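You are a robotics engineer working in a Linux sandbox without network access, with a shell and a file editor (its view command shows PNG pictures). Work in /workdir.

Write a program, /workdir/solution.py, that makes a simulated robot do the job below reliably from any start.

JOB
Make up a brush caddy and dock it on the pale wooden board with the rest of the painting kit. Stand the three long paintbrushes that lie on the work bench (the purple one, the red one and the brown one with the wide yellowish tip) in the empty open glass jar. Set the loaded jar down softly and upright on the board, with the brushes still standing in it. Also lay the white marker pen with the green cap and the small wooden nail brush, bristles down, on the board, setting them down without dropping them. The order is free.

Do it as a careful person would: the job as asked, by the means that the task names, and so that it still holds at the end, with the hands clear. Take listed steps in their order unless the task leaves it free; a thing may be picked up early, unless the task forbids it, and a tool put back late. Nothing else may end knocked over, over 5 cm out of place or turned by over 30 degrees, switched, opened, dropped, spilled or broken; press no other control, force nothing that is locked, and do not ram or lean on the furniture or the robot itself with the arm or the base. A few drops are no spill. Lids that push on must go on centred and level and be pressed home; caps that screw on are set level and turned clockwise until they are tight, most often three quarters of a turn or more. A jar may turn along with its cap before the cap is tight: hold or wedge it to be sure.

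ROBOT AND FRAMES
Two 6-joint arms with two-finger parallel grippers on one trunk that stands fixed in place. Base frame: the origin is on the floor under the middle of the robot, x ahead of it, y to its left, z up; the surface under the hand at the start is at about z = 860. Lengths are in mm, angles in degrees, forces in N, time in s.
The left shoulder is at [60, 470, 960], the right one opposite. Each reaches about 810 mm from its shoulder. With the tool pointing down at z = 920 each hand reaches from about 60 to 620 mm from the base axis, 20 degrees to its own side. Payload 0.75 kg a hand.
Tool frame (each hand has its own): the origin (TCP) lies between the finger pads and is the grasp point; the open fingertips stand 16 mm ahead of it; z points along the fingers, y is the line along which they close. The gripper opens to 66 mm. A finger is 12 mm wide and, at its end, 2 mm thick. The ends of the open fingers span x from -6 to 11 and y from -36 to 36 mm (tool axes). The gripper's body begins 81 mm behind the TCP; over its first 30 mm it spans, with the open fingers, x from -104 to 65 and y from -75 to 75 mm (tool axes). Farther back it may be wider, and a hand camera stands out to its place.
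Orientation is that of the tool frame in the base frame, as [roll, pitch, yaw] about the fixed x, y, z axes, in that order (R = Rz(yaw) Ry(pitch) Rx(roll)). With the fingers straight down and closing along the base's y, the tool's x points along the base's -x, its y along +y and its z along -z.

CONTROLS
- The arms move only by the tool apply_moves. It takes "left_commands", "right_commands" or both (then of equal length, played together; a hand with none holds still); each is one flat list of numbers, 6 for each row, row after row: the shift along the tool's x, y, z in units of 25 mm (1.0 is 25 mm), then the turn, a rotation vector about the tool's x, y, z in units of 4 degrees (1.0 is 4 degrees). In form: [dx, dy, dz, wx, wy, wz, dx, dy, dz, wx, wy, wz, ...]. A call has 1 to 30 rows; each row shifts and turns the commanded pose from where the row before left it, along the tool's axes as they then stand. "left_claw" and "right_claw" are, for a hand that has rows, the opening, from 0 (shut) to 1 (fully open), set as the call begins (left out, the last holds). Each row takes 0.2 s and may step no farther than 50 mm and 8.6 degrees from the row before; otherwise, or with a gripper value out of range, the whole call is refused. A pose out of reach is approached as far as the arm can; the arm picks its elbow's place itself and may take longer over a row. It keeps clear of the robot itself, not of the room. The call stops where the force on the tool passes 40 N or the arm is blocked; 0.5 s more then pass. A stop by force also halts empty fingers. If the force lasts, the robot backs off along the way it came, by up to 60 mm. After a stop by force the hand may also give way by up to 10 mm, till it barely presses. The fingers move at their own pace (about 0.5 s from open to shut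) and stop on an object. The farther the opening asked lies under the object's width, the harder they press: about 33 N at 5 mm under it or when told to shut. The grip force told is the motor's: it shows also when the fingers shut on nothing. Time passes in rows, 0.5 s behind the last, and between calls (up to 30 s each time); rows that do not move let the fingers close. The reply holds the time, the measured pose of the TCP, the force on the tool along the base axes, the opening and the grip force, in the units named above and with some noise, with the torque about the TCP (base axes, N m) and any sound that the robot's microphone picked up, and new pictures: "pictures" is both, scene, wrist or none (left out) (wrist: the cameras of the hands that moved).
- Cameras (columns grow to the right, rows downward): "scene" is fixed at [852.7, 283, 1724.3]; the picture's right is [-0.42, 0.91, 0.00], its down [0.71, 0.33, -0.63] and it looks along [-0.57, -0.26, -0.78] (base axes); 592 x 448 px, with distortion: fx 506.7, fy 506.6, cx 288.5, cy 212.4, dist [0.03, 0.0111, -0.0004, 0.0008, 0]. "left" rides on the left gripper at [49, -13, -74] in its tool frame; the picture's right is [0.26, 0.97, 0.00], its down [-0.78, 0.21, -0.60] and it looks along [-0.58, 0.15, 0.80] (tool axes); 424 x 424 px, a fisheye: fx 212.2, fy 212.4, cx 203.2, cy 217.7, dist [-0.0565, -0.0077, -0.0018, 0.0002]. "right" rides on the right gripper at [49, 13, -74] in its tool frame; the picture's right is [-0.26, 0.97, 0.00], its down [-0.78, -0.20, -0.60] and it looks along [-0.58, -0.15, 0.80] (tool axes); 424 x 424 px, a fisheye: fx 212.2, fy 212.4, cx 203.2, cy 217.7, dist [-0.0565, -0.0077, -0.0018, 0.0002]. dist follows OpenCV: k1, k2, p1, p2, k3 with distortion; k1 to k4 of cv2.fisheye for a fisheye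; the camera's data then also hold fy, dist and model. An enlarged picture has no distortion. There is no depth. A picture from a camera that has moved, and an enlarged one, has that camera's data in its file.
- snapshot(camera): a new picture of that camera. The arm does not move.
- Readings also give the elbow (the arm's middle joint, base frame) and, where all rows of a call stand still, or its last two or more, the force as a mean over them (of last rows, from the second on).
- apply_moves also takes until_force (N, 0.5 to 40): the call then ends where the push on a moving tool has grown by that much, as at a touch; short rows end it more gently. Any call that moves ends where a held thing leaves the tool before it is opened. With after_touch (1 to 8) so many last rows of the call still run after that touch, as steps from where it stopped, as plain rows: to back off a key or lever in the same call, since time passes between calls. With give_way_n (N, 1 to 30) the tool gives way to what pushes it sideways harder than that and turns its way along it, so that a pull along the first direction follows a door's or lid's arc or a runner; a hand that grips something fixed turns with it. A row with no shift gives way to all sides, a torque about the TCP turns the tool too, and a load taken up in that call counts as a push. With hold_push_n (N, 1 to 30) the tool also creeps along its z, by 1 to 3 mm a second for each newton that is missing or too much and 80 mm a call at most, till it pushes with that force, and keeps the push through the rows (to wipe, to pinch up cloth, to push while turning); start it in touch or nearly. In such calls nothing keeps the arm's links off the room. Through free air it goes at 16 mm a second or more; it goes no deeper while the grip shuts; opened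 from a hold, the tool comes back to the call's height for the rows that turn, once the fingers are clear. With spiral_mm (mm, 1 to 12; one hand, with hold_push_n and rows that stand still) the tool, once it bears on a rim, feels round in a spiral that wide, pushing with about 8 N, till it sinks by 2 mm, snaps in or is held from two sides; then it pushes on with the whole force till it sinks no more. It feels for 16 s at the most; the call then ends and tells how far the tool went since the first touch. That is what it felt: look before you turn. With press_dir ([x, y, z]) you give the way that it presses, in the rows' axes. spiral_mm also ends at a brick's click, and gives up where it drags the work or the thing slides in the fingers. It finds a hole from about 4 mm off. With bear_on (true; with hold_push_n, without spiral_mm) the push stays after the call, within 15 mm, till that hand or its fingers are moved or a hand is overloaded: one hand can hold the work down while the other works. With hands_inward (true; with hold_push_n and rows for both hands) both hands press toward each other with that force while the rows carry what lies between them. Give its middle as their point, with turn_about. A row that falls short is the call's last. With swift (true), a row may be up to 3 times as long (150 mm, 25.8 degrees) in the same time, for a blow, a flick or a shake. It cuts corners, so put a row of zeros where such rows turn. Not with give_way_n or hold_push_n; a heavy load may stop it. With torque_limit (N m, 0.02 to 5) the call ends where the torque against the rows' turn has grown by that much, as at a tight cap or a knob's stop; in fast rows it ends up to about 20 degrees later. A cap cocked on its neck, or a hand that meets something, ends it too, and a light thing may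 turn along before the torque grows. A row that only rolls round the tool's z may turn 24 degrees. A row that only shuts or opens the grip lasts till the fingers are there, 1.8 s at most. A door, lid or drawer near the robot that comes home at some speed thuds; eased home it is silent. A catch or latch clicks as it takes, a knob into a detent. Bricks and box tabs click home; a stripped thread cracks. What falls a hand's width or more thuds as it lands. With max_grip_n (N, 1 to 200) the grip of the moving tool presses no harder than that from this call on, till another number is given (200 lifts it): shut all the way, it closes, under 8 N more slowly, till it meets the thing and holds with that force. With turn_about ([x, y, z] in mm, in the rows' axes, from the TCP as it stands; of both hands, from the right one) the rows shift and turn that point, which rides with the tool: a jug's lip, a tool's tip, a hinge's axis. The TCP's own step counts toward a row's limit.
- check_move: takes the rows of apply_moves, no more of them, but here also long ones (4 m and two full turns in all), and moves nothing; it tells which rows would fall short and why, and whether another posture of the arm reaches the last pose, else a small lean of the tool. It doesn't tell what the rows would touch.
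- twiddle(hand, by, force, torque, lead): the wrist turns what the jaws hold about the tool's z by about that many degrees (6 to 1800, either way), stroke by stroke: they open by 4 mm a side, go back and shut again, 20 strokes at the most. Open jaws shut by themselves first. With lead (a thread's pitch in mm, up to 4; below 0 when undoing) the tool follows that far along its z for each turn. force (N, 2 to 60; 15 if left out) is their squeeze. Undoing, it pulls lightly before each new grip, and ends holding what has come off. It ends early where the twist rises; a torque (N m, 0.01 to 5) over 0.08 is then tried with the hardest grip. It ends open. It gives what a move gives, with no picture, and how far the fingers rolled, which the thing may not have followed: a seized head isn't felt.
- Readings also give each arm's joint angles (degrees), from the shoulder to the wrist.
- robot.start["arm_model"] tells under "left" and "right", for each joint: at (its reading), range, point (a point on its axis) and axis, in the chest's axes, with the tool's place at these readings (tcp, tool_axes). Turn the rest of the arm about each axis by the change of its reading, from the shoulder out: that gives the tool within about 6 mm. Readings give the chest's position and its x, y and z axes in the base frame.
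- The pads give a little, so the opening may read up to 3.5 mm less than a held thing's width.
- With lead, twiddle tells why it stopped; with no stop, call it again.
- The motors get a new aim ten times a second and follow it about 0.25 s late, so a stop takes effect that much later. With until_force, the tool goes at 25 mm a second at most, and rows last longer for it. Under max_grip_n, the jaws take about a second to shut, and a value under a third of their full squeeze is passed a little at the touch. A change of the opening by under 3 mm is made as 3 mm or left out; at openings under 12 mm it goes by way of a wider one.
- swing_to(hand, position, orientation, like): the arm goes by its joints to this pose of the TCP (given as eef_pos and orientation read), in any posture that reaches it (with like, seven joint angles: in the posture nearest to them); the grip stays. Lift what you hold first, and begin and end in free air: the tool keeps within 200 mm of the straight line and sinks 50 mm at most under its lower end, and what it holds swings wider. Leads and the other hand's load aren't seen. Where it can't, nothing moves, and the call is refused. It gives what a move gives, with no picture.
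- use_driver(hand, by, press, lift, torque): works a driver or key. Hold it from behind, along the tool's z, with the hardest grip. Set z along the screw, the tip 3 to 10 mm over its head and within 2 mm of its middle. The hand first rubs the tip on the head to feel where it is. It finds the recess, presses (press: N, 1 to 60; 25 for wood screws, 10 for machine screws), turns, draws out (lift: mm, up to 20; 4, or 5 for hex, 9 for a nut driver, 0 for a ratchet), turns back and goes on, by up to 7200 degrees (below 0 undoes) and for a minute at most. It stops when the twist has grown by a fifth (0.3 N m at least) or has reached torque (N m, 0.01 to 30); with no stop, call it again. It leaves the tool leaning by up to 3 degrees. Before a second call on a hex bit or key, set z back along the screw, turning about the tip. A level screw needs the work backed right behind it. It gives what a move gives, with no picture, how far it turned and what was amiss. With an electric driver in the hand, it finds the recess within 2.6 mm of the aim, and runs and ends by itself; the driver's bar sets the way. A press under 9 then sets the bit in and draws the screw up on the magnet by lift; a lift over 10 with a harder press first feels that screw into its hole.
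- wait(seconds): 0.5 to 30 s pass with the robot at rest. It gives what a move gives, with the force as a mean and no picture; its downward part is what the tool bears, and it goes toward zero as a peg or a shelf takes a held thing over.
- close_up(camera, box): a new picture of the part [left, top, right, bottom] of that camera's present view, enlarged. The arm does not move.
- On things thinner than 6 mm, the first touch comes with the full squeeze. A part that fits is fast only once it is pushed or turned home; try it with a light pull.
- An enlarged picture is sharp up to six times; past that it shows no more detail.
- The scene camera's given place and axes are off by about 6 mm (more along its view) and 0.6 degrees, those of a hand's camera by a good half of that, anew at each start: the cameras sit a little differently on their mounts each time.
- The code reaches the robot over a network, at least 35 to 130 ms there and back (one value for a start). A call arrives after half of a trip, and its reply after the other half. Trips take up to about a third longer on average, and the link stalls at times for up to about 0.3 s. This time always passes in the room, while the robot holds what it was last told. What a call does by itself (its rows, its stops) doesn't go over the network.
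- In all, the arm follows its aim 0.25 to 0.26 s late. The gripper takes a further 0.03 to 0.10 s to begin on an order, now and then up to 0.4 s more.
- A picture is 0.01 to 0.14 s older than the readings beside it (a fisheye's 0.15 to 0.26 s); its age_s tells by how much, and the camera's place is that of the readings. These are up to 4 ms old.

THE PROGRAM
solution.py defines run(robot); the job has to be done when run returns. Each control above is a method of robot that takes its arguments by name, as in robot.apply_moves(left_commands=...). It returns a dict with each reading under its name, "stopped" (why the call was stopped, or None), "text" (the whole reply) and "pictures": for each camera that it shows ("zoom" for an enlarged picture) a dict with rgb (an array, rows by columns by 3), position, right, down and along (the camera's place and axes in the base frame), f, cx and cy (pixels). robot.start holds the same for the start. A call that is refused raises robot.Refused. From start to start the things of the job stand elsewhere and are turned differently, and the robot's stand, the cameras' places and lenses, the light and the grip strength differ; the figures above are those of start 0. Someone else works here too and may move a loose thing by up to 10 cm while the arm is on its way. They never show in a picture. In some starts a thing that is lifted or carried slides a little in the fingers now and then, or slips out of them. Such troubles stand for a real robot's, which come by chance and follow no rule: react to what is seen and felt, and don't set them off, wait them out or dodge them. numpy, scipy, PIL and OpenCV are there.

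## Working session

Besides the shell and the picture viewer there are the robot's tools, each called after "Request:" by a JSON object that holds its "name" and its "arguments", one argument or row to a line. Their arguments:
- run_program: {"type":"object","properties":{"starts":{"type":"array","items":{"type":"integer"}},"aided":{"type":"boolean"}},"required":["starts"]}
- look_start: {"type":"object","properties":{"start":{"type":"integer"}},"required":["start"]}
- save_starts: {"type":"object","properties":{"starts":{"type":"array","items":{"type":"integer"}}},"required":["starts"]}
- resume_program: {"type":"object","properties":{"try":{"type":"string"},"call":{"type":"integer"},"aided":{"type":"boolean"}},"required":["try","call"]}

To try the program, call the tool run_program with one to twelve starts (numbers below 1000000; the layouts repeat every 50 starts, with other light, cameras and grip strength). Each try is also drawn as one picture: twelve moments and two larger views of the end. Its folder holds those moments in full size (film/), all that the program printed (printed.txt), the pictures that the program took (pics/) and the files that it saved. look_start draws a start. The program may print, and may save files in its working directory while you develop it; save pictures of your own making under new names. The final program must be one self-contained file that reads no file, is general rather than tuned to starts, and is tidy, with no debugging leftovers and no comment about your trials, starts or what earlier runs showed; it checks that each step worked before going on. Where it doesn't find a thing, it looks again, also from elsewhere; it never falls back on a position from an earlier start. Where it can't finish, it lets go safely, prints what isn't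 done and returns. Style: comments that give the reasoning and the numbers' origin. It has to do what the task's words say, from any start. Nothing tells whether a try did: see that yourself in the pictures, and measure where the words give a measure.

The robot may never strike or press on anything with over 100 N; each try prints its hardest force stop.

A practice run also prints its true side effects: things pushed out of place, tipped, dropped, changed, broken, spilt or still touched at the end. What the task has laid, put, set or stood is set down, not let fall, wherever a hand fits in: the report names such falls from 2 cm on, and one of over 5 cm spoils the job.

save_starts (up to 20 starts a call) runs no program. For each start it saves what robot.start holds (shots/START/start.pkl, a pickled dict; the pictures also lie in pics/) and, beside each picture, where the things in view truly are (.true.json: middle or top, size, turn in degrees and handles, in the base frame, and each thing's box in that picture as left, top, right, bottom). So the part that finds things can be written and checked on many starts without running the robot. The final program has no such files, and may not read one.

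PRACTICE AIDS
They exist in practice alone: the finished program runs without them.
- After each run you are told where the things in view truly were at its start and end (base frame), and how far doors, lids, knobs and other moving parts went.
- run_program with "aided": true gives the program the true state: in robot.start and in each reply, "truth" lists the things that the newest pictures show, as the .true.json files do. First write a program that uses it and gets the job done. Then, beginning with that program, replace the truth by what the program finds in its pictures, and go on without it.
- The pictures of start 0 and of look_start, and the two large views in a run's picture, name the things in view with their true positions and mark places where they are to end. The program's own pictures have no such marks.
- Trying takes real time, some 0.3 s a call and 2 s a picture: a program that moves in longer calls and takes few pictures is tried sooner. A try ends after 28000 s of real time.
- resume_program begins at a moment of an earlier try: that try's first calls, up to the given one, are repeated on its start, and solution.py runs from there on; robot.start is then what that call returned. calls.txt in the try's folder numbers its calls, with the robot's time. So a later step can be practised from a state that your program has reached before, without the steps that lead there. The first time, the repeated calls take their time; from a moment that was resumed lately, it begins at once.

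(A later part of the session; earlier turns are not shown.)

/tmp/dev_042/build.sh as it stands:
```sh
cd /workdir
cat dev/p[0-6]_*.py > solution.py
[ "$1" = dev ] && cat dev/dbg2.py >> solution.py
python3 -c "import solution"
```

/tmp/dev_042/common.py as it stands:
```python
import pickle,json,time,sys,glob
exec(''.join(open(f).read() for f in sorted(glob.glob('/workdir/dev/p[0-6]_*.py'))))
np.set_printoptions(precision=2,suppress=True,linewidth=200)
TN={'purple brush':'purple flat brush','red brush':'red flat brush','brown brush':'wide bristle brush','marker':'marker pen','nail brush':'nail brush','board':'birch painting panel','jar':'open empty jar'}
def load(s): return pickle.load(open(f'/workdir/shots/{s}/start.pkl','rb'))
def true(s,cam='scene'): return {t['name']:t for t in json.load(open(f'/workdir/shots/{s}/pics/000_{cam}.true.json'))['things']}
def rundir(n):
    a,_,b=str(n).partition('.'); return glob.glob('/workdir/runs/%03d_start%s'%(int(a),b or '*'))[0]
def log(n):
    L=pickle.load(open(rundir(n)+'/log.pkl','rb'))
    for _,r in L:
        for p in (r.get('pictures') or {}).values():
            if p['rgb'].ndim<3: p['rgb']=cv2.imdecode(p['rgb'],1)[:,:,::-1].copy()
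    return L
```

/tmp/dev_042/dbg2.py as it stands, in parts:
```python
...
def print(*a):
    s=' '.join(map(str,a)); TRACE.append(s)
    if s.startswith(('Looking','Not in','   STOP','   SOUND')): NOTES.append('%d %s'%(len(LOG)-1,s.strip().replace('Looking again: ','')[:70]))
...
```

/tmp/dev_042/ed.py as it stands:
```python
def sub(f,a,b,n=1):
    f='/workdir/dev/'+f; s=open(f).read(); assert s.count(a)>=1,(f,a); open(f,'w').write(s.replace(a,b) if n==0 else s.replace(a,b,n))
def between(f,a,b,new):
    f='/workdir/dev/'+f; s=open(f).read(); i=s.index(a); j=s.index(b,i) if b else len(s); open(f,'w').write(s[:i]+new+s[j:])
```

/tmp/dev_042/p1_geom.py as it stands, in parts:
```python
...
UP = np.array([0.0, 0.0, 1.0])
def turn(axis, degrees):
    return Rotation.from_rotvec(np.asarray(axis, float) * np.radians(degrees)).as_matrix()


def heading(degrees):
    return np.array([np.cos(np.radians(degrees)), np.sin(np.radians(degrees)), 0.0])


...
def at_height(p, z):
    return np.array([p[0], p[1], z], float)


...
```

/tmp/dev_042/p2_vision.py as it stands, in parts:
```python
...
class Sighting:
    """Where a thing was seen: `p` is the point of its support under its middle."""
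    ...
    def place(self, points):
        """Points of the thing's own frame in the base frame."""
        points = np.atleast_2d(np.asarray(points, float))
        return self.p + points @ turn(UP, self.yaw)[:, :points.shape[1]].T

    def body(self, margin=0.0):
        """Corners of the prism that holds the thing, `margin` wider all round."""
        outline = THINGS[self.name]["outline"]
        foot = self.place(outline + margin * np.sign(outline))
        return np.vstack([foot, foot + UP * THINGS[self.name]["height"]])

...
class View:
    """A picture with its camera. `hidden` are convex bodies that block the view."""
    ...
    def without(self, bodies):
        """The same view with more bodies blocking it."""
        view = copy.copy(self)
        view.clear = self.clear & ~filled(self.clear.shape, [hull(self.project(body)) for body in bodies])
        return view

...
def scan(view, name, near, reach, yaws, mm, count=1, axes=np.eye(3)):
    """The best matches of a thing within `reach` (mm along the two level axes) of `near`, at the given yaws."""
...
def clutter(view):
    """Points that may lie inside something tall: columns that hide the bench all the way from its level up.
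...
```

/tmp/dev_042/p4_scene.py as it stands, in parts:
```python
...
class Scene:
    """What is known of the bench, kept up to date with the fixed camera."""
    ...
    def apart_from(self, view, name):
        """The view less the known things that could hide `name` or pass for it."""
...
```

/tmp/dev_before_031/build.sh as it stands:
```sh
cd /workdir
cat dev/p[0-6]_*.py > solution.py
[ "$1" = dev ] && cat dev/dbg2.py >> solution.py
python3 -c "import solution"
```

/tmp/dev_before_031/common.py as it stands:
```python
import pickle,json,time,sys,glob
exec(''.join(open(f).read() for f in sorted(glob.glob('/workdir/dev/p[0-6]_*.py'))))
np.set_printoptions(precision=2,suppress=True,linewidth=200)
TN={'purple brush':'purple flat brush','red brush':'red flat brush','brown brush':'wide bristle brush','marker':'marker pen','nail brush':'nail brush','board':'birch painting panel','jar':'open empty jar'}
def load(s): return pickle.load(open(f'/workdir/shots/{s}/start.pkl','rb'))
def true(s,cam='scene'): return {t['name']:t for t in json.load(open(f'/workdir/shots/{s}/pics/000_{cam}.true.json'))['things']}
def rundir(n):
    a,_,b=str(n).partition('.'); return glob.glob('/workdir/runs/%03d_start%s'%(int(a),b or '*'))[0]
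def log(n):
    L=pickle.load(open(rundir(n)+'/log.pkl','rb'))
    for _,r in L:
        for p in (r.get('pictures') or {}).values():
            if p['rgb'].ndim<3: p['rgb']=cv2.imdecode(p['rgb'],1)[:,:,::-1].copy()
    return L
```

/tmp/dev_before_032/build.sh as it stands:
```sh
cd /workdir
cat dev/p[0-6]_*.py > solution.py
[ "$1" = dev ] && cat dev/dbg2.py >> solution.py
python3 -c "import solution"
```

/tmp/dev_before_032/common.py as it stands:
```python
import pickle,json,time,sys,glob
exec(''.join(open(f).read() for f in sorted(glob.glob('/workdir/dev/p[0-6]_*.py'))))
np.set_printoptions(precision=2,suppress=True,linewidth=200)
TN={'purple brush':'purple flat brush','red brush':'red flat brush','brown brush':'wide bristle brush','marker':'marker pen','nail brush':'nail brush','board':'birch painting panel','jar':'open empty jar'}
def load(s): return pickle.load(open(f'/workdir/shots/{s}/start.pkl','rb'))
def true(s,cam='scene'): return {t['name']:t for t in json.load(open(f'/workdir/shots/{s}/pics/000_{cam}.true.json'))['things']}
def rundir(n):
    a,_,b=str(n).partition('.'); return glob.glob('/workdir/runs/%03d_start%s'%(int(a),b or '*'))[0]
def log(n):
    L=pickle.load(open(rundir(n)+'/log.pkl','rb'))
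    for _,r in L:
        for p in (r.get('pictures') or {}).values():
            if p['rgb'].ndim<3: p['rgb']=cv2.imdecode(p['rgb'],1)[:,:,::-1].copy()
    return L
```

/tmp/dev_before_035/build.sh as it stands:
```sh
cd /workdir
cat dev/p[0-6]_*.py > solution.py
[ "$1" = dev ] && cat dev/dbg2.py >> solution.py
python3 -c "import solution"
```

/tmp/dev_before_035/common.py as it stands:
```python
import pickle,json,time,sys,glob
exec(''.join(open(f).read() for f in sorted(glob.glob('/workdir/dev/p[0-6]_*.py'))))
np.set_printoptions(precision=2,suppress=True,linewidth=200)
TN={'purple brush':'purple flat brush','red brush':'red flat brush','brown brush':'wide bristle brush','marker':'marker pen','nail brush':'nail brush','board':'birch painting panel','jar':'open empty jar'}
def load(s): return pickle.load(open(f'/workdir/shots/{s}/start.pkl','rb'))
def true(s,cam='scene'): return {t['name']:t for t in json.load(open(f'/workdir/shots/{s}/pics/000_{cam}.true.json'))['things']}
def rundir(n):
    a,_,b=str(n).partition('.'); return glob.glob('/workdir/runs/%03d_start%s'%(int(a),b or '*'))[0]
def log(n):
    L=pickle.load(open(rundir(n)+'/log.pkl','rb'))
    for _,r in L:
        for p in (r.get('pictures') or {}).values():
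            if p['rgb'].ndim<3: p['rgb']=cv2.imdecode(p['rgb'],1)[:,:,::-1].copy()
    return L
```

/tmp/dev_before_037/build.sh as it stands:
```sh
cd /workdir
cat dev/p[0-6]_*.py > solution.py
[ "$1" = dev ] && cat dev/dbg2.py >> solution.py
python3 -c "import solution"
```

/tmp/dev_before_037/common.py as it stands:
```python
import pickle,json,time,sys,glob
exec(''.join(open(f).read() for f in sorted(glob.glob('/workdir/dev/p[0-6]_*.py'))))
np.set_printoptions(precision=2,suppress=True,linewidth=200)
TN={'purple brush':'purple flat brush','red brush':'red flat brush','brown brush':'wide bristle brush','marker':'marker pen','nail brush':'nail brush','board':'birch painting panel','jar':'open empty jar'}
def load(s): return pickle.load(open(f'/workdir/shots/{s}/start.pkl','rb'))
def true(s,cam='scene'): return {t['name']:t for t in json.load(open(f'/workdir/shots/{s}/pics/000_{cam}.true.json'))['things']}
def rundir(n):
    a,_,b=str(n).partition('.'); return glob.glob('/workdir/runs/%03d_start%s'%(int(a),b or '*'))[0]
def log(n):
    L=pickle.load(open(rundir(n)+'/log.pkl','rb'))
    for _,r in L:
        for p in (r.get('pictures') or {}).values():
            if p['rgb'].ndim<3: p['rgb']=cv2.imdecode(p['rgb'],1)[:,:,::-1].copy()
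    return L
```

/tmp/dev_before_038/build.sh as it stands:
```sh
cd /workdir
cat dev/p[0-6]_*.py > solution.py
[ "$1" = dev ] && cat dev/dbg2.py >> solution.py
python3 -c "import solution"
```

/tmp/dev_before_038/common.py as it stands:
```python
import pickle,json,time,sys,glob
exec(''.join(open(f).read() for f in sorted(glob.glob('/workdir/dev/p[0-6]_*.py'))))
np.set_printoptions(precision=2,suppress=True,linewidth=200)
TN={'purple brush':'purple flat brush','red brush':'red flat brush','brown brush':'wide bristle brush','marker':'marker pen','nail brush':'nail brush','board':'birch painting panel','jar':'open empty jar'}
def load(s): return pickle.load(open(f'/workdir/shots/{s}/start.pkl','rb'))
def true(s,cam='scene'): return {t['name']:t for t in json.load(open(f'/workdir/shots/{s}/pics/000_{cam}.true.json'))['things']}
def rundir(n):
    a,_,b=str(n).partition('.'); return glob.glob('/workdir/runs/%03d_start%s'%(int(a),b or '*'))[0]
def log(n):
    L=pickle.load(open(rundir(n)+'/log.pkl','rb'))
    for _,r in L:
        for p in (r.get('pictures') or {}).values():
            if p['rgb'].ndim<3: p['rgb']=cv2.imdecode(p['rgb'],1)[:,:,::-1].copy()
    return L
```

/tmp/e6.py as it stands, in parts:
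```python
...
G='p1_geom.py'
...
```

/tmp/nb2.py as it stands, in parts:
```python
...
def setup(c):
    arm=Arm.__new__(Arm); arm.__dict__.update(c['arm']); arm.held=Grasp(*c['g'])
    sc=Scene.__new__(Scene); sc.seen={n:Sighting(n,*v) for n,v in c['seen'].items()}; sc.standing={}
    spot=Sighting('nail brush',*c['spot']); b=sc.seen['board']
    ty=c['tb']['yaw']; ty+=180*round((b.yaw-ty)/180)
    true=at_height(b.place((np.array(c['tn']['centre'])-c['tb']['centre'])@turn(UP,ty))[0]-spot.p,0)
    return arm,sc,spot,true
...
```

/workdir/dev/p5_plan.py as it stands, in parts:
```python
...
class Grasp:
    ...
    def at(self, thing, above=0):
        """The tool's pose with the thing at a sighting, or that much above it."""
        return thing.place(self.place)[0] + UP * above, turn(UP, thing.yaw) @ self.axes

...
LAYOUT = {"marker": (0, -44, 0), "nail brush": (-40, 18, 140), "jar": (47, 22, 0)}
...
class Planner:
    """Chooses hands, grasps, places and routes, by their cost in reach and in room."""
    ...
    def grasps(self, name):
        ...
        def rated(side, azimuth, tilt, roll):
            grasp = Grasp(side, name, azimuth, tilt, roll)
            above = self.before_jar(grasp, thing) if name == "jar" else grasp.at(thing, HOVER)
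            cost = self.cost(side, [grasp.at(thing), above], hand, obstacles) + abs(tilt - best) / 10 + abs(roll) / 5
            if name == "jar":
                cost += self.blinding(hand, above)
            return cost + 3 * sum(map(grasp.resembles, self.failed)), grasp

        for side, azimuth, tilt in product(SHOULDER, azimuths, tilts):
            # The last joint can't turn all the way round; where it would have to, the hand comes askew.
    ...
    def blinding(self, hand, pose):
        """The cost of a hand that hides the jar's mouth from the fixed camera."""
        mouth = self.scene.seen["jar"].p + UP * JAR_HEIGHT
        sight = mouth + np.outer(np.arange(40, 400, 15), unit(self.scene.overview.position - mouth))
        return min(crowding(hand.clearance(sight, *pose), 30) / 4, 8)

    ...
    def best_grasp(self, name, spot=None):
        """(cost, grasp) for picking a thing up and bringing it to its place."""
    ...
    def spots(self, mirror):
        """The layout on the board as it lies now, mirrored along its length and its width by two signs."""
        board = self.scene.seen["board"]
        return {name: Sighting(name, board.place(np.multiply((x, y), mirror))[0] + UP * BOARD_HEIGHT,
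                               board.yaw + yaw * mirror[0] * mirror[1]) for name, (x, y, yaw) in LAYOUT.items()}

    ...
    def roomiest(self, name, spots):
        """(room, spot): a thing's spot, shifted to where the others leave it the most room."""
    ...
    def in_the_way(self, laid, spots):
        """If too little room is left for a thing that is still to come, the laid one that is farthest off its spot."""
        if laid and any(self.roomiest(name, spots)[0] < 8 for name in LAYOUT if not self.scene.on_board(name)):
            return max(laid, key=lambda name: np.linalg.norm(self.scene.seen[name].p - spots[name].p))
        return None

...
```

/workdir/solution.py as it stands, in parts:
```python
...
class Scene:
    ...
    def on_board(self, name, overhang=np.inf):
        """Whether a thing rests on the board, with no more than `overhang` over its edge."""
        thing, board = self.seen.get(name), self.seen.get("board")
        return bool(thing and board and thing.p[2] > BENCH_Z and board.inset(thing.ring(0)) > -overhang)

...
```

```bash
cd /workdir && cat > /tmp/nb3.py <<'E'
import sys; sys.path.insert(0,'/tmp')
from nb2 import *
from multiprocessing import Pool
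cv2.setNumThreads(1)
def one(c):
    arm,scene,spot,true=setup(c); height=c['height']
    believed=Sighting(spot.name, spot.p + UP * height, spot.yaw)
    board, held = scene.seen["board"], Sighting(spot.name, spot.p + arm.p - arm.held.at(spot)[0], spot.yaw)
    view0 = scene.apart_from(arm.view(), "board").without([held.body(5)])
    out={}
    for a,b in product((-6,-3,0,3,6),(-6,-3,0,3,6)):
        Q=turn(heading(spot.yaw+90),a)@turn(heading(spot.yaw),b)
        view=copy.copy(view0); view.position=held.p+Q@(view0.position-held.p); view.axes=Q@view0.axes
        fit = scan(view, "board", board.p + UP * (held.p - believed.p), 35, board.yaw + np.arange(-8,9,2), 1.5)[0]
        out[a,b]=(at_height(board.place((held.p - fit.p) @ turn(UP, fit.yaw))[0] - spot.p, 0)-true)[:2],fit.score
    return out
if __name__=='__main__':
    t=time.time()
    R=Pool(2).map(one,C); pickle.dump(R,open('/tmp/nb3.pkl','wb')); print(time.time()-t)
    for c,o in zip(C,R):
        k=max(o,key=lambda k:o[k][1]); k2=max([k for k in o if k[1]==0],key=lambda k:o[k][1])
        print(c['run'][4:],c['k'],c['g'][3],'old %.0f %.2f'%(np.linalg.norm(o[0,0][0]),o[0,0][1]),'| both',k,'%.0f %.2f'%(np.linalg.norm(o[k][0]),o[k][1]),'| pitch',k2[0],'%.0f %.2f'%(np.linalg.norm(o[k2][0]),o[k2][1]))
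E
python /tmp/nb3.py
```

```text
21.59618639945984
start1004 0 0 old 2 0.33 | both (-6, 3) 6 0.35 | pitch -6 6 0.34
start1004 1 0 old 1 0.35 | both (3, 0) 2 0.43 | pitch 3 2 0.43
start1006 0 0 old 3 0.27 | both (-3, 3) 1 0.31 | pitch -3 3 0.30
start1006 1 0 old 3 0.31 | both (-3, 3) 2 0.36 | pitch -3 3 0.34
start1013 0 -40 old 18 0.16 | both (-6, -3) 16 0.17 | pitch -6 19 0.17
start1013 1 -40 old 11 0.10 | both (-6, -6) 45 0.13 | pitch -6 22 0.12
start1013 0 -10 old 3 0.26 | both (-3, -3) 5 0.28 | pitch -3 4 0.27
start1013 1 -10 old 2 0.32 | both (-3, -6) 2 0.33 | pitch 0 2 0.32
start1019 0 0 old 1 0.41 | both (6, 3) 6 0.44 | pitch 3 4 0.44
start1019 1 0 old 3 0.36 | both (6, 6) 6 0.38 | pitch 0 3 0.36
start1021 0 0 old 2 0.27 | both (3, -3) 2 0.38 | pitch 3 0 0.36
start1021 1 0 old 2 0.32 | both (3, -3) 2 0.39 | pitch 3 2 0.37
start1027 0 0 old 3 0.17 | both (-3, -3) 3 0.24 | pitch -3 1 0.22
start1027 1 0 old 2 0.22 | both (-6, 6) 4 0.29 | pitch -3 3 0.28
start1033 0 0 old 0 0.28 | both (3, -6) 4 0.28 | pitch 0 0 0.28
start1033 1 0 old 1 0.28 | both (0, 0) 1 0.28 | pitch 0 1 0.28
start1036 0 -30 old 12 0.32 | both (6, 0) 8 0.36 | pitch 6 8 0.36
start1036 1 -30 old 10 0.34 | both (6, 0) 9 0.37 | pitch 6 9 0.37
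start1040 0 0 old 7 0.18 | both (-3, 0) 3 0.23 | pitch -3 3 0.23
start1040 1 0 old 1 0.22 | both (-3, 3) 4 0.26 | pitch -3 2 0.25
start1042 0 0 old 1 0.28 | both (0, 3) 3 0.29 | pitch 0 1 0.28
start1042 1 0 old 2 0.27 | both (0, 6) 1 0.29 | pitch 3 0 0.28
start1047 0 30 old 3 0.24 | both (0, 0) 3 0.24 | pitch 0 3 0.24
start1047 1 30 old 1 0.20 | both (0, 0) 1 0.20 | pitch 0 1 0.20
start1048 0 0 old 5 0.30 | both (-3, -3) 7 0.34 | pitch -3 7 0.33
start1048 1 0 old 3 0.28 | both (3, 3) 2 0.33 | pitch 3 3 0.33
start107 0 0 old 6 0.15 | both (-3, -6) 1 0.21 | pitch -6 25 0.20
start107 1 0 old 7 0.14 | both (-3, -3) 5 0.21 | pitch -3 6 0.19
start2039 0 0 old 5 0.29 | both (-3, -6) 3 0.32 | pitch 6 8 0.30
start2039 1 0 old 4 0.26 | both (-6, -3) 3 0.30 | pitch -6 5 0.29
start289 0 0 old 5 0.19 | both (6, -6) 4 0.23 | pitch 6 5 0.22
start289 1 0 old 4 0.19 | both (-3, -6) 5 0.22 | pitch -6 6 0.22
start323 0 -10 old 9 0.39 | both (6, 3) 3 0.39 | pitch 0 9 0.39
start323 1 -10 old 7 0.28 | both (6, 6) 7 0.29 | pitch 6 4 0.28
start505 0 0 old 1 0.32 | both (-3, 0) 1 0.33 | pitch -3 1 0.33
start505 1 0 old 4 0.24 | both (6, 6) 6 0.25 | pitch 0 4 0.24
start589 0 0 old 6 0.24 | both (-6, 6) 9 0.29 | pitch -6 10 0.26
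start589 1 0 old 3 0.27 | both (6, 3) 2 0.28 | pitch -3 4 0.27
start914 0 0 old 1 0.29 | both (0, 3) 2 0.30 | pitch 0 1 0.29
start914 1 0 old 1 0.29 | both (0, 3) 1 0.30 | pitch 0 1 0.29
start938 0 0 old 3 0.24 | both (0, -3) 3 0.25 | pitch 0 3 0.24
start938 1 0 old 1 0.28 | both (0, -3) 0 0.30 | pitch -3 3 0.29
start3013 0 -40 old 14 0.21 | both (3, 0) 14 0.22 | pitch 3 14 0.22
start3013 1 -40 old 18 0.17 | both (0, -6) 7 0.20 | pitch 6 14 0.18
```

```bash
cd /workdir && ls shots | wc -l && cat > /tmp/pl.py <<'E'
import sys; sys.path.insert(0,'/workdir/dev')
from common import *
import os
from multiprocessing import Pool
cv2.setNumThreads(1)
def one(s):
    st=load(s); tr=true(s)
    sc=Scene.__new__(Scene); sc.standing={}; sc.overview=View(st['pictures']['scene']); sc.seen={}
    for n,t in TN.items():
        if t not in tr: return s,'missing '+n
        sc.seen[n]=Sighting(n,at_height(tr[t]['centre'],860),tr[t]['yaw'] if n!='jar' else 0)
    sc.clutter=clutter(sc.overview)
    keep=np.ones(len(sc.clutter),bool)
    for t in sc.seen.values(): keep&=np.linalg.norm((sc.clutter-t.p)[:,:2],axis=1)>(110 if t.name in('board','jar') else 60)
    sc.clutter=sc.clutter[keep]
    pl=Planner(sc,[]); out=[]
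    for mirror in product((1,-1),repeat=2):
        sp=pl.spots(mirror); G={n:pl.best_grasp(n,sp[n]) for n in LAYOUT}
        g=G['nail brush'][1]
        out.append((round(float(-sp['jar'].p[0]/15+sum(min(v[0],50) for v in G.values())),1),round(float(G['nail brush'][0]),1),g and g.side[0],g and g.tilt))
    return s,sorted(out,key=lambda o:o[0])
if __name__=='__main__':
    S=[s for s in range(50) if os.path.exists(f'/workdir/shots/{s}')]
    for s,o in Pool(2).map(one,S):
        if isinstance(o,str) or o[0][3] is None or o[0][3]<=-20: print(s,o)
E
python /tmp/pl.py
```

```text
160
8 [(-22.7, 4.0, 'r', -30), (-19.8, 1.0, 'r', -10), (11.1, 36.1, 'r', -20), (27.5, inf, None, None)]
13 [(-13.9, 8.1, 'r', -40), (-13.1, 2.4, 'r', -20), (28.5, inf, None, None), (34.1, inf, None, None)]
15 [(-14.3, 3.5, 'r', -20), (-12.9, 4.7, 'r', 0), (-9.5, 0.5, 'r', 0), (5.6, 16.4, 'r', -40)]
16 [(-14.2, 7.0, 'r', -30), (-14.0, 3.3, 'r', -10), (-6.0, 14.2, 'r', 10), (6.2, 24.6, 'r', -40)]
17 [(-13.0, 2.7, 'r', -20), (-11.0, 4.6, 'r', -30), (-9.3, 5.1, 'r', 0), (-1.5, 12.9, 'r', -40)]
18 [(-20.6, 2.0, 'r', -20), (-16.1, 1.6, 'r', 10), (-4.2, 1.7, 'r', 10), (0.5, 1.6, 'r', 10)]
36 [(-20.2, 3.3, 'r', -30), (-18.2, 4.0, 'r', -40), (-15.2, 2.5, 'r', -20), (12.7, 29.0, 'r', -40)]
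```

```bash
cd /workdir && python - <<'E'
import sys; sys.path.insert(0,'dev')
from ed import *
sub('p5_plan.py','''                cost += self.blinding(hand, above)
''','''                cost += self.blinding(hand, above)
            elif name == "nail brush":      # a camera that hangs low sees the board too flatly to place the brush by it
                cost += max(-tilt - 15, 0) / 4
''')
sub('p5_plan.py','''        if laid and any(self.roomiest(name, spots)[0] < 8 for name in LAYOUT if not self.scene.on_board(name)):
            return max(laid, key=lambda name: np.linalg.norm(self.scene.seen[name].p - spots[name].p))
''','''        off = {name: np.linalg.norm(self.scene.seen[name].p - spots[name].p) for name in laid}
        to_come = [name for name in LAYOUT if not self.scene.on_board(name)]
        # What lies within 8 mm of its spot would be set no better a second time.
        if max(off.values(), default=0) > 8 and any(self.roomiest(name, spots)[0] < 8 for name in to_come):
            return max(off, key=off.get)
''')
E
sh dev/build.sh; awk 'length>120' solution.py; python /tmp/pl.py; sh dev/build.sh dev
```

```text
13 [(-11.8, 3.7, 'r', -20), (-7.7, 14.3, 'r', -40), (28.5, inf, None, None), (34.1, inf, None, None)]
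15 [(-13.1, 4.7, 'r', -20), (-12.9, 4.7, 'r', 0), (-9.5, 0.5, 'r', 0), (11.0, 21.8, 'r', -30)]
```

Request:
{"name": "run_program", "arguments": {
  "starts": [3013,4113,4108,4116,4136,4115],
  "aided": true
}}

```text
start 3013: the program ran to its end; ended at 358 s after 210 calls; force stops 0; side effects: none; picture: runs/059_start3013/film.png
truly, at the start (base frame, mm): purple flat brush middle [590.0, 203.0, 865.0], turned 5.0 degrees; open empty jar middle [552.0, 59.0, 903.0], turned -39.0 degrees; red flat brush middle [425.0, 397.0, 865.0], turned 155.0 degrees; wide bristle brush middle [495.0, -194.0, 865.0], turned -74.0 degrees; birch painting panel middle [421.0, 34.0, 869.0], turned 94.0 degrees; marker pen middle [308.0, 286.0, 869.0], turned 88.0 degrees; nail brush middle [384.0, -244.0, 877.0], turned 23.0 degrees; recipe card middle [380.0, -730.0, 860.0], its own corners [[338.0, -669.0, 860.0], [347.0, -796.0, 860.0], [422.0, -791.0, 860.0], [413.0, -664.0, 860.0]], 100% lying open; batch stamp middle [530.0, -670.0, 899.0], turned -90.0 degrees
truly, at the end (base frame, mm): purple flat brush middle [419.0, 84.0, 974.0], turned -3.0 degrees; open empty jar middle [396.0, 78.0, 921.0], turned -40.0 degrees; red flat brush middle [417.0, 75.0, 967.0], turned -6.0 degrees; wide bristle brush middle [415.0, 65.0, 971.0], turned -8.0 degrees; birch painting panel middle [420.0, 34.0, 869.0], turned 94.0 degrees; marker pen middle [467.0, 47.0, 887.0], turned 91.0 degrees; nail brush middle [414.0, -3.0, 895.0], turned 51.0 degrees; recipe card middle [380.0, -730.0, 860.0], its own corners [[338.0, -669.0, 860.0], [347.0, -796.0, 860.0], [422.0, -791.0, 860.0], [413.0, -664.0, 860.0]], 100% lying open; weighing dish middle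 [450.0, 590.0, 875.0], turned -90.0 degrees; batch stamp middle [530.0, -670.0, 899.0], turned -90.0 degrees
truly, parts that move: right hot plate heat dial turns from 210 (shut) to 0 (open) degrees: 210 at the start, 210 to 210 on the way, 210 at the end
OK calls 211 cpu 46 inset [4, 11, 10] apart [5, 27, 16] | 59 regrip 35

start 4113: the program ran to its end; ended at 406 s after 243 calls; force stops 0; side effects: none; picture: runs/059_start4113/film.png
truly, at the start (base frame, mm): purple flat brush middle [590.0, 203.0, 865.0], turned 5.0 degrees; open empty jar middle [552.0, 59.0, 903.0], turned -39.0 degrees; red flat brush middle [425.0, 397.0, 865.0], turned 155.0 degrees; wide bristle brush middle [495.0, -194.0, 865.0], turned -74.0 degrees; birch painting panel middle [421.0, 34.0, 869.0], turned 94.0 degrees; marker pen middle [308.0, 286.0, 869.0], turned 88.0 degrees; nail brush middle [384.0, -244.0, 877.0], turned 22.0 degrees
truly, at the end (base frame, mm): purple flat brush middle [420.0, 88.0, 973.0], turned 1.0 degrees; open empty jar middle [397.0, 81.0, 921.0], turned -35.0 degrees; red flat brush middle [417.0, 78.0, 967.0], turned -6.0 degrees; wide bristle brush middle [416.0, 69.0, 971.0], turned -8.0 degrees; birch painting panel middle [419.0, 35.0, 869.0], turned 94.0 degrees; marker pen middle [466.0, 45.0, 887.0], turned 91.0 degrees; nail brush middle [416.0, -1.0, 895.0], turned 53.0 degrees; recipe card middle [380.0, -730.0, 860.0], its own corners [[338.0, -669.0, 860.0], [346.0, -796.0, 860.0], [422.0, -791.0, 860.0], [413.0, -664.0, 860.0]], 100% lying open; weighing dish middle [450.0, 590.0, 875.0], turned -90.0 degrees; pestle middle [407.0, 779.0, 954.0], turned -34.0 degrees; mortar middle [436.0, 760.0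, 905.0], turned -60.0 degrees; batch stamp middle [530.0, -670.0, 899.0], turned -90.0 degrees; porcelain muller middle [585.0, 610.0, 911.0], turned -90.0 degrees
truly, parts that move: right hot plate heat dial turns from 210 (shut) to 0 (open) degrees: 210 at the start, 210 to 210 on the way, 210 at the end
OK calls 244 cpu 59 inset [5, 11, 9] apart [3, 26, 15] | 59 regrip 36; 66 regrip 35; ~106 wide brist [  6 -59   0]; 106 the brown brush is not where it was; 227 regrip 55

start 4108: the program ran to its end; ended at 334 s after 199 calls; force stops 0; side effects: none; picture: runs/059_start4108/film.png
truly, at the start (base frame, mm): purple flat brush middle [490.0, 270.0, 865.0], turned -90.0 degrees; open empty jar middle [526.0, 65.0, 903.0], turned -173.0 degrees; red flat brush middle [365.0, 351.0, 865.0], turned 170.0 degrees; wide bristle brush middle [501.0, -113.0, 865.0], turned 85.0 degrees; birch painting panel middle [367.0, 24.0, 869.0], turned -74.0 degrees; marker pen middle [353.0, 222.0, 869.0], turned -98.0 degrees; nail brush middle [461.0, -264.0, 877.0], turned 19.0 degrees
truly, at the end (base frame, mm): purple flat brush middle [357.0, 70.0, 974.0], turned 0.0 degrees; open empty jar middle [334.0, 63.0, 921.0], turned -174.0 degrees; red flat brush middle [355.0, 59.0, 967.0], turned -8.0 degrees; wide bristle brush middle [342.0, 66.0, 976.0], turned 33.0 degrees; birch painting panel middle [364.0, 23.0, 869.0], turned -73.0 degrees; marker pen middle [404.0, 33.0, 887.0], turned 103.0 degrees; nail brush middle [356.0, -22.0, 895.0], turned 68.0 degrees; recipe card middle [380.0, -730.0, 860.0], its own corners [[338.0, -669.0, 860.0], [347.0, -796.0, 860.0], [422.0, -791.0, 860.0], [413.0, -664.0, 860.0]], 100%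 lying open; weighing dish middle [450.0, 590.0, 875.0], turned -90.0 degrees; batch stamp middle [530.0, -670.0, 899.0], turned -90.0 degrees; porcelain muller middle [585.0, 610.0, 911.0], turned -90.0 degrees
OK calls 200 cpu 47 inset [10, 5, 10] apart [14, 21, 14] | 61 regrip 35; 68 regrip 35

start 4116: the program ran to its end; ended at 328 s after 194 calls; force stops 0; side effects: none; picture: runs/059_start4116/film.png
truly, at the start (base frame, mm): purple flat brush middle [465.0, 391.0, 865.0], turned -85.0 degrees; open empty jar middle [474.0, 17.0, 903.0], turned 165.0 degrees; red flat brush middle [348.0, 323.0, 865.0], turned -63.0 degrees; wide bristle brush middle [356.0, -148.0, 865.0], turned 0.0 degrees; birch painting panel middle [297.0, 55.0, 869.0], turned 100.0 degrees; marker pen middle [269.0, 347.0, 869.0], turned 89.0 degrees; nail brush middle [299.0, -199.0, 877.0], turned 179.0 degrees; red pigment jar middle [632.0, -83.0, 917.0], turned -90.0 degrees; red-stained jar lid middle [597.0, 12.0, 865.0], turned 90.0 degrees; pigment spoon middle [600.0, 275.0, 867.0], turned 5.0 degrees; lilac tissue middle [599.0, -203.0, 860.0], its own corners [[577.0, -126.0, 860.0], [526.0, -235.0, 860.0], [621.0, -279.0, 860.0], [672.0, -171.0, 860.0]], 100% lying open; white tissue middle [597.0, -224.0, 861.0], its own corners [[568.0, -150.0, 861.0], [527.0, -262.0, 860.0], [625.0, -298.0, 860.0], [666.0, -186.0, 862.0]], 100% lying open; pencil middle [621.0, -142.0, 863.0], turned 157.0 degrees
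truly, at the end (base frame, mm): purple flat brush middle [336.0, 104.0, 972.0], turned 3.0 degrees; open empty jar middle [312.0, 103.0, 921.0], turned 164.0 degrees; red flat brush middle [331.0, 114.0, 968.0], turned 5.0 degrees; wide bristle brush middle [332.0, 94.0, 971.0], turned -2.0 degrees; birch painting panel middle [297.0, 55.0, 869.0], turned 100.0 degrees; marker pen middle [253.0, 44.0, 887.0], turned -83.0 degrees; nail brush middle [317.0, 21.0, 895.0], turned -45.0 degrees; weighing dish middle [400.0, 590.0, 875.0], turned -90.0 degrees; batch stamp middle [480.0, -670.0, 899.0], turned -90.0 degrees; porcelain muller middle [535.0, 610.0, 911.0], turned -90.0 degrees
truly, parts that move: right hot plate heat dial turns from 210 (shut) to 0 (open) degrees: 210 at the start, 210 to 210 on the way, 210 at the end
OK calls 195 cpu 43 inset [7, 8, 8] apart [12, 22, 11] | 66 regrip 35

start 4136: the program ran to its end; ended at 400 s after 239 calls; force stops 0; side effects: none; picture: runs/059_start4136/film.png
truly, at the start (base frame, mm): purple flat brush middle [472.0, 332.0, 865.0], turned 69.0 degrees; open empty jar middle [524.0, 123.0, 903.0], turned -38.0 degrees; red flat brush middle [302.0, 365.0, 865.0], turned -88.0 degrees; wide bristle brush middle [402.0, -156.0, 865.0], turned 13.0 degrees; birch painting panel middle [369.0, 53.0, 869.0], turned -102.0 degrees; marker pen middle [361.0, 247.0, 869.0], turned 90.0 degrees; nail brush middle [346.0, -248.0, 877.0], turned -27.0 degrees; recipe card middle [380.0, -730.0, 860.0], its own corners [[338.0, -669.0, 860.0], [347.0, -796.0, 860.0], [422.0, -791.0, 860.0], [413.0, -664.0, 860.0]], 100% lying open; batch stamp middle [530.0, -670.0, 899.0], turned -90.0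 degrees; weighing dish middle [450.0, 590.0, 875.0], turned -90.0 degrees; pigment spoon middle [650.0, 275.0, 867.0], turned 5.0 degrees
truly, at the end (base frame, mm): purple flat brush middle [416.0, 89.0, 972.0], turned -4.0 degrees; open empty jar middle [392.0, 88.0, 921.0], turned -37.0 degrees; red flat brush middle [411.0, 100.0, 969.0], turned 2.0 degrees; wide bristle brush middle [412.0, 79.0, 973.0], turned 10.0 degrees; birch painting panel middle [365.0, 54.0, 869.0], turned -103.0 degrees; marker pen middle [327.0, 63.0, 887.0], turned 77.0 degrees; nail brush middle [372.0, 1.0, 895.0], turned 115.0 degrees; recipe card middle [380.0, -730.0, 860.0], its own corners [[338.0, -669.0, 860.0], [347.0, -796.0, 860.0], [422.0, -791.0, 860.0], [413.0, -664.0, 860.0]], 100% lying open; weighing dish middle [450.0, 590.0, 875.0], turned -90.0 degrees; pestle middle [407.0, 779.0, 954.0], turned -34.0 degrees; mortar middle [436.0, 760.0, 905.0], turned -60.0 degrees; batch stamp middle [530.0, -670.0, 899.0], turned -90.0 degrees
OK calls 240 cpu 57 inset [16, -3, 13] apart [9, 14, 15] | 54 regrip 35; 60 regrip 35; 146 regrip 35

start 4115: the program ran to its end; ended at 325 s after 185 calls; force stops 0; side effects: none; picture: runs/059_start4115/film.png
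truly, at the start (base frame, mm): purple flat brush middle [539.0, 157.0, 865.0], turned 80.0 degrees; open empty jar middle [542.0, -42.0, 903.0], turned -130.0 degrees; red flat brush middle [476.0, 249.0, 865.0], turned -98.0 degrees; wide bristle brush middle [555.0, -323.0, 865.0], turned -86.0 degrees; birch painting panel middle [396.0, -22.0, 869.0], turned 92.0 degrees; marker pen middle [331.0, 194.0, 869.0], turned -103.0 degrees; nail brush middle [398.0, -221.0, 877.0], turned 13.0 degrees; pestle middle [407.0, 729.0, 954.0], turned -34.0 degrees; mortar middle [436.0, 710.0, 905.0], turned -60.0 degrees; weighing dish middle [450.0, 540.0, 875.0], turned -90.0 degrees; porcelain muller middle [585.0, 560.0, 911.0], turned -90.0 degrees
truly, at the end (base frame, mm): purple flat brush middle [426.0, 30.0, 977.0], turned 6.0 degrees; open empty jar middle [412.0, 24.0, 921.0], turned -110.0 degrees; red flat brush middle [428.0, 38.0, 969.0], turned 10.0 degrees; wide bristle brush middle [433.0, 26.0, 969.0], turned 13.0 degrees; birch painting panel middle [397.0, -22.0, 869.0], turned 92.0 degrees; marker pen middle [358.0, -21.0, 886.0], turned 92.0 degrees; nail brush middle [418.0, -65.0, 895.0], turned 131.0 degrees; pestle middle [407.0, 729.0, 954.0], turned -34.0 degrees; weighing dish middle [450.0, 540.0, 875.0], turned -90.0 degrees; mortar middle [436.0, 710.0, 905.0], turned -60.0 degrees; recipe card middle [380.0, -780.0, 860.0], its own corners [[338.0, -719.0, 860.0], [346.0, -846.0, 860.0], [422.0, -841.0, 860.0], [413.0, -714.0, 860.0]], 100% lying open; batch stamp middle [530.0, -720.0, 899.0], turned -90.0 degrees; porcelain muller middle [585.0, 560.0, 911.0], turned -90.0 degrees
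truly, parts that move: right hot plate heat dial turns from 210 (shut) to 0 (open) degrees: 210 at the start, 210 to 210 on the way, 210 at the end
OK calls 186 cpu 48 inset [17, 3, 11] apart [10, 13, 13] | 53 regrip 35; 58 regrip 35
```

```bash
cd /workdir && sh dev/build.sh && cp solution.py /tmp/solution_060.py && diff /tmp/solution_056.py solution.py; grep -c "pickle\|truth\|open(" solution.py; python -m pyflakes solution.py 2>&1 | head -3; tail -5 solution.py
```

```text
1099a1100,1101
>             elif name == "nail brush":      # a camera that hangs low sees the board too flatly to place the brush by it
>                 cost += max(-tilt - 15, 0) / 4
1209,1210c1211,1215
<         if laid and any(self.roomiest(name, spots)[0] < 8 for name in LAYOUT if not self.scene.on_board(name)):
<             return max(laid, key=lambda name: np.linalg.norm(self.scene.seen[name].p - spots[name].p))
---
>         off = {name: np.linalg.norm(self.scene.seen[name].p - spots[name].p) for name in laid}
>         to_come = [name for name in LAYOUT if not self.scene.on_board(name)]
>         # What lies within 8 mm of its spot would be set no better a second time.
>         if max(off.values(), default=0) > 8 and any(self.roomiest(name, spots)[0] < 8 for name in to_come):
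>             return max(off, key=off.get)
0
python3.13: No module named pyflakes
    attempt(job.put_back)
    attempt(job.park)
    # Without the jar in sight, nothing tells that the brushes still stand in it.
    undone = dict.fromkeys(job.undone() + BRUSHES * ("jar" not in job.scene.seen))
    print("Not in place: " + ", ".join(undone) if undone else "The caddy and the kit are on the board.")
```

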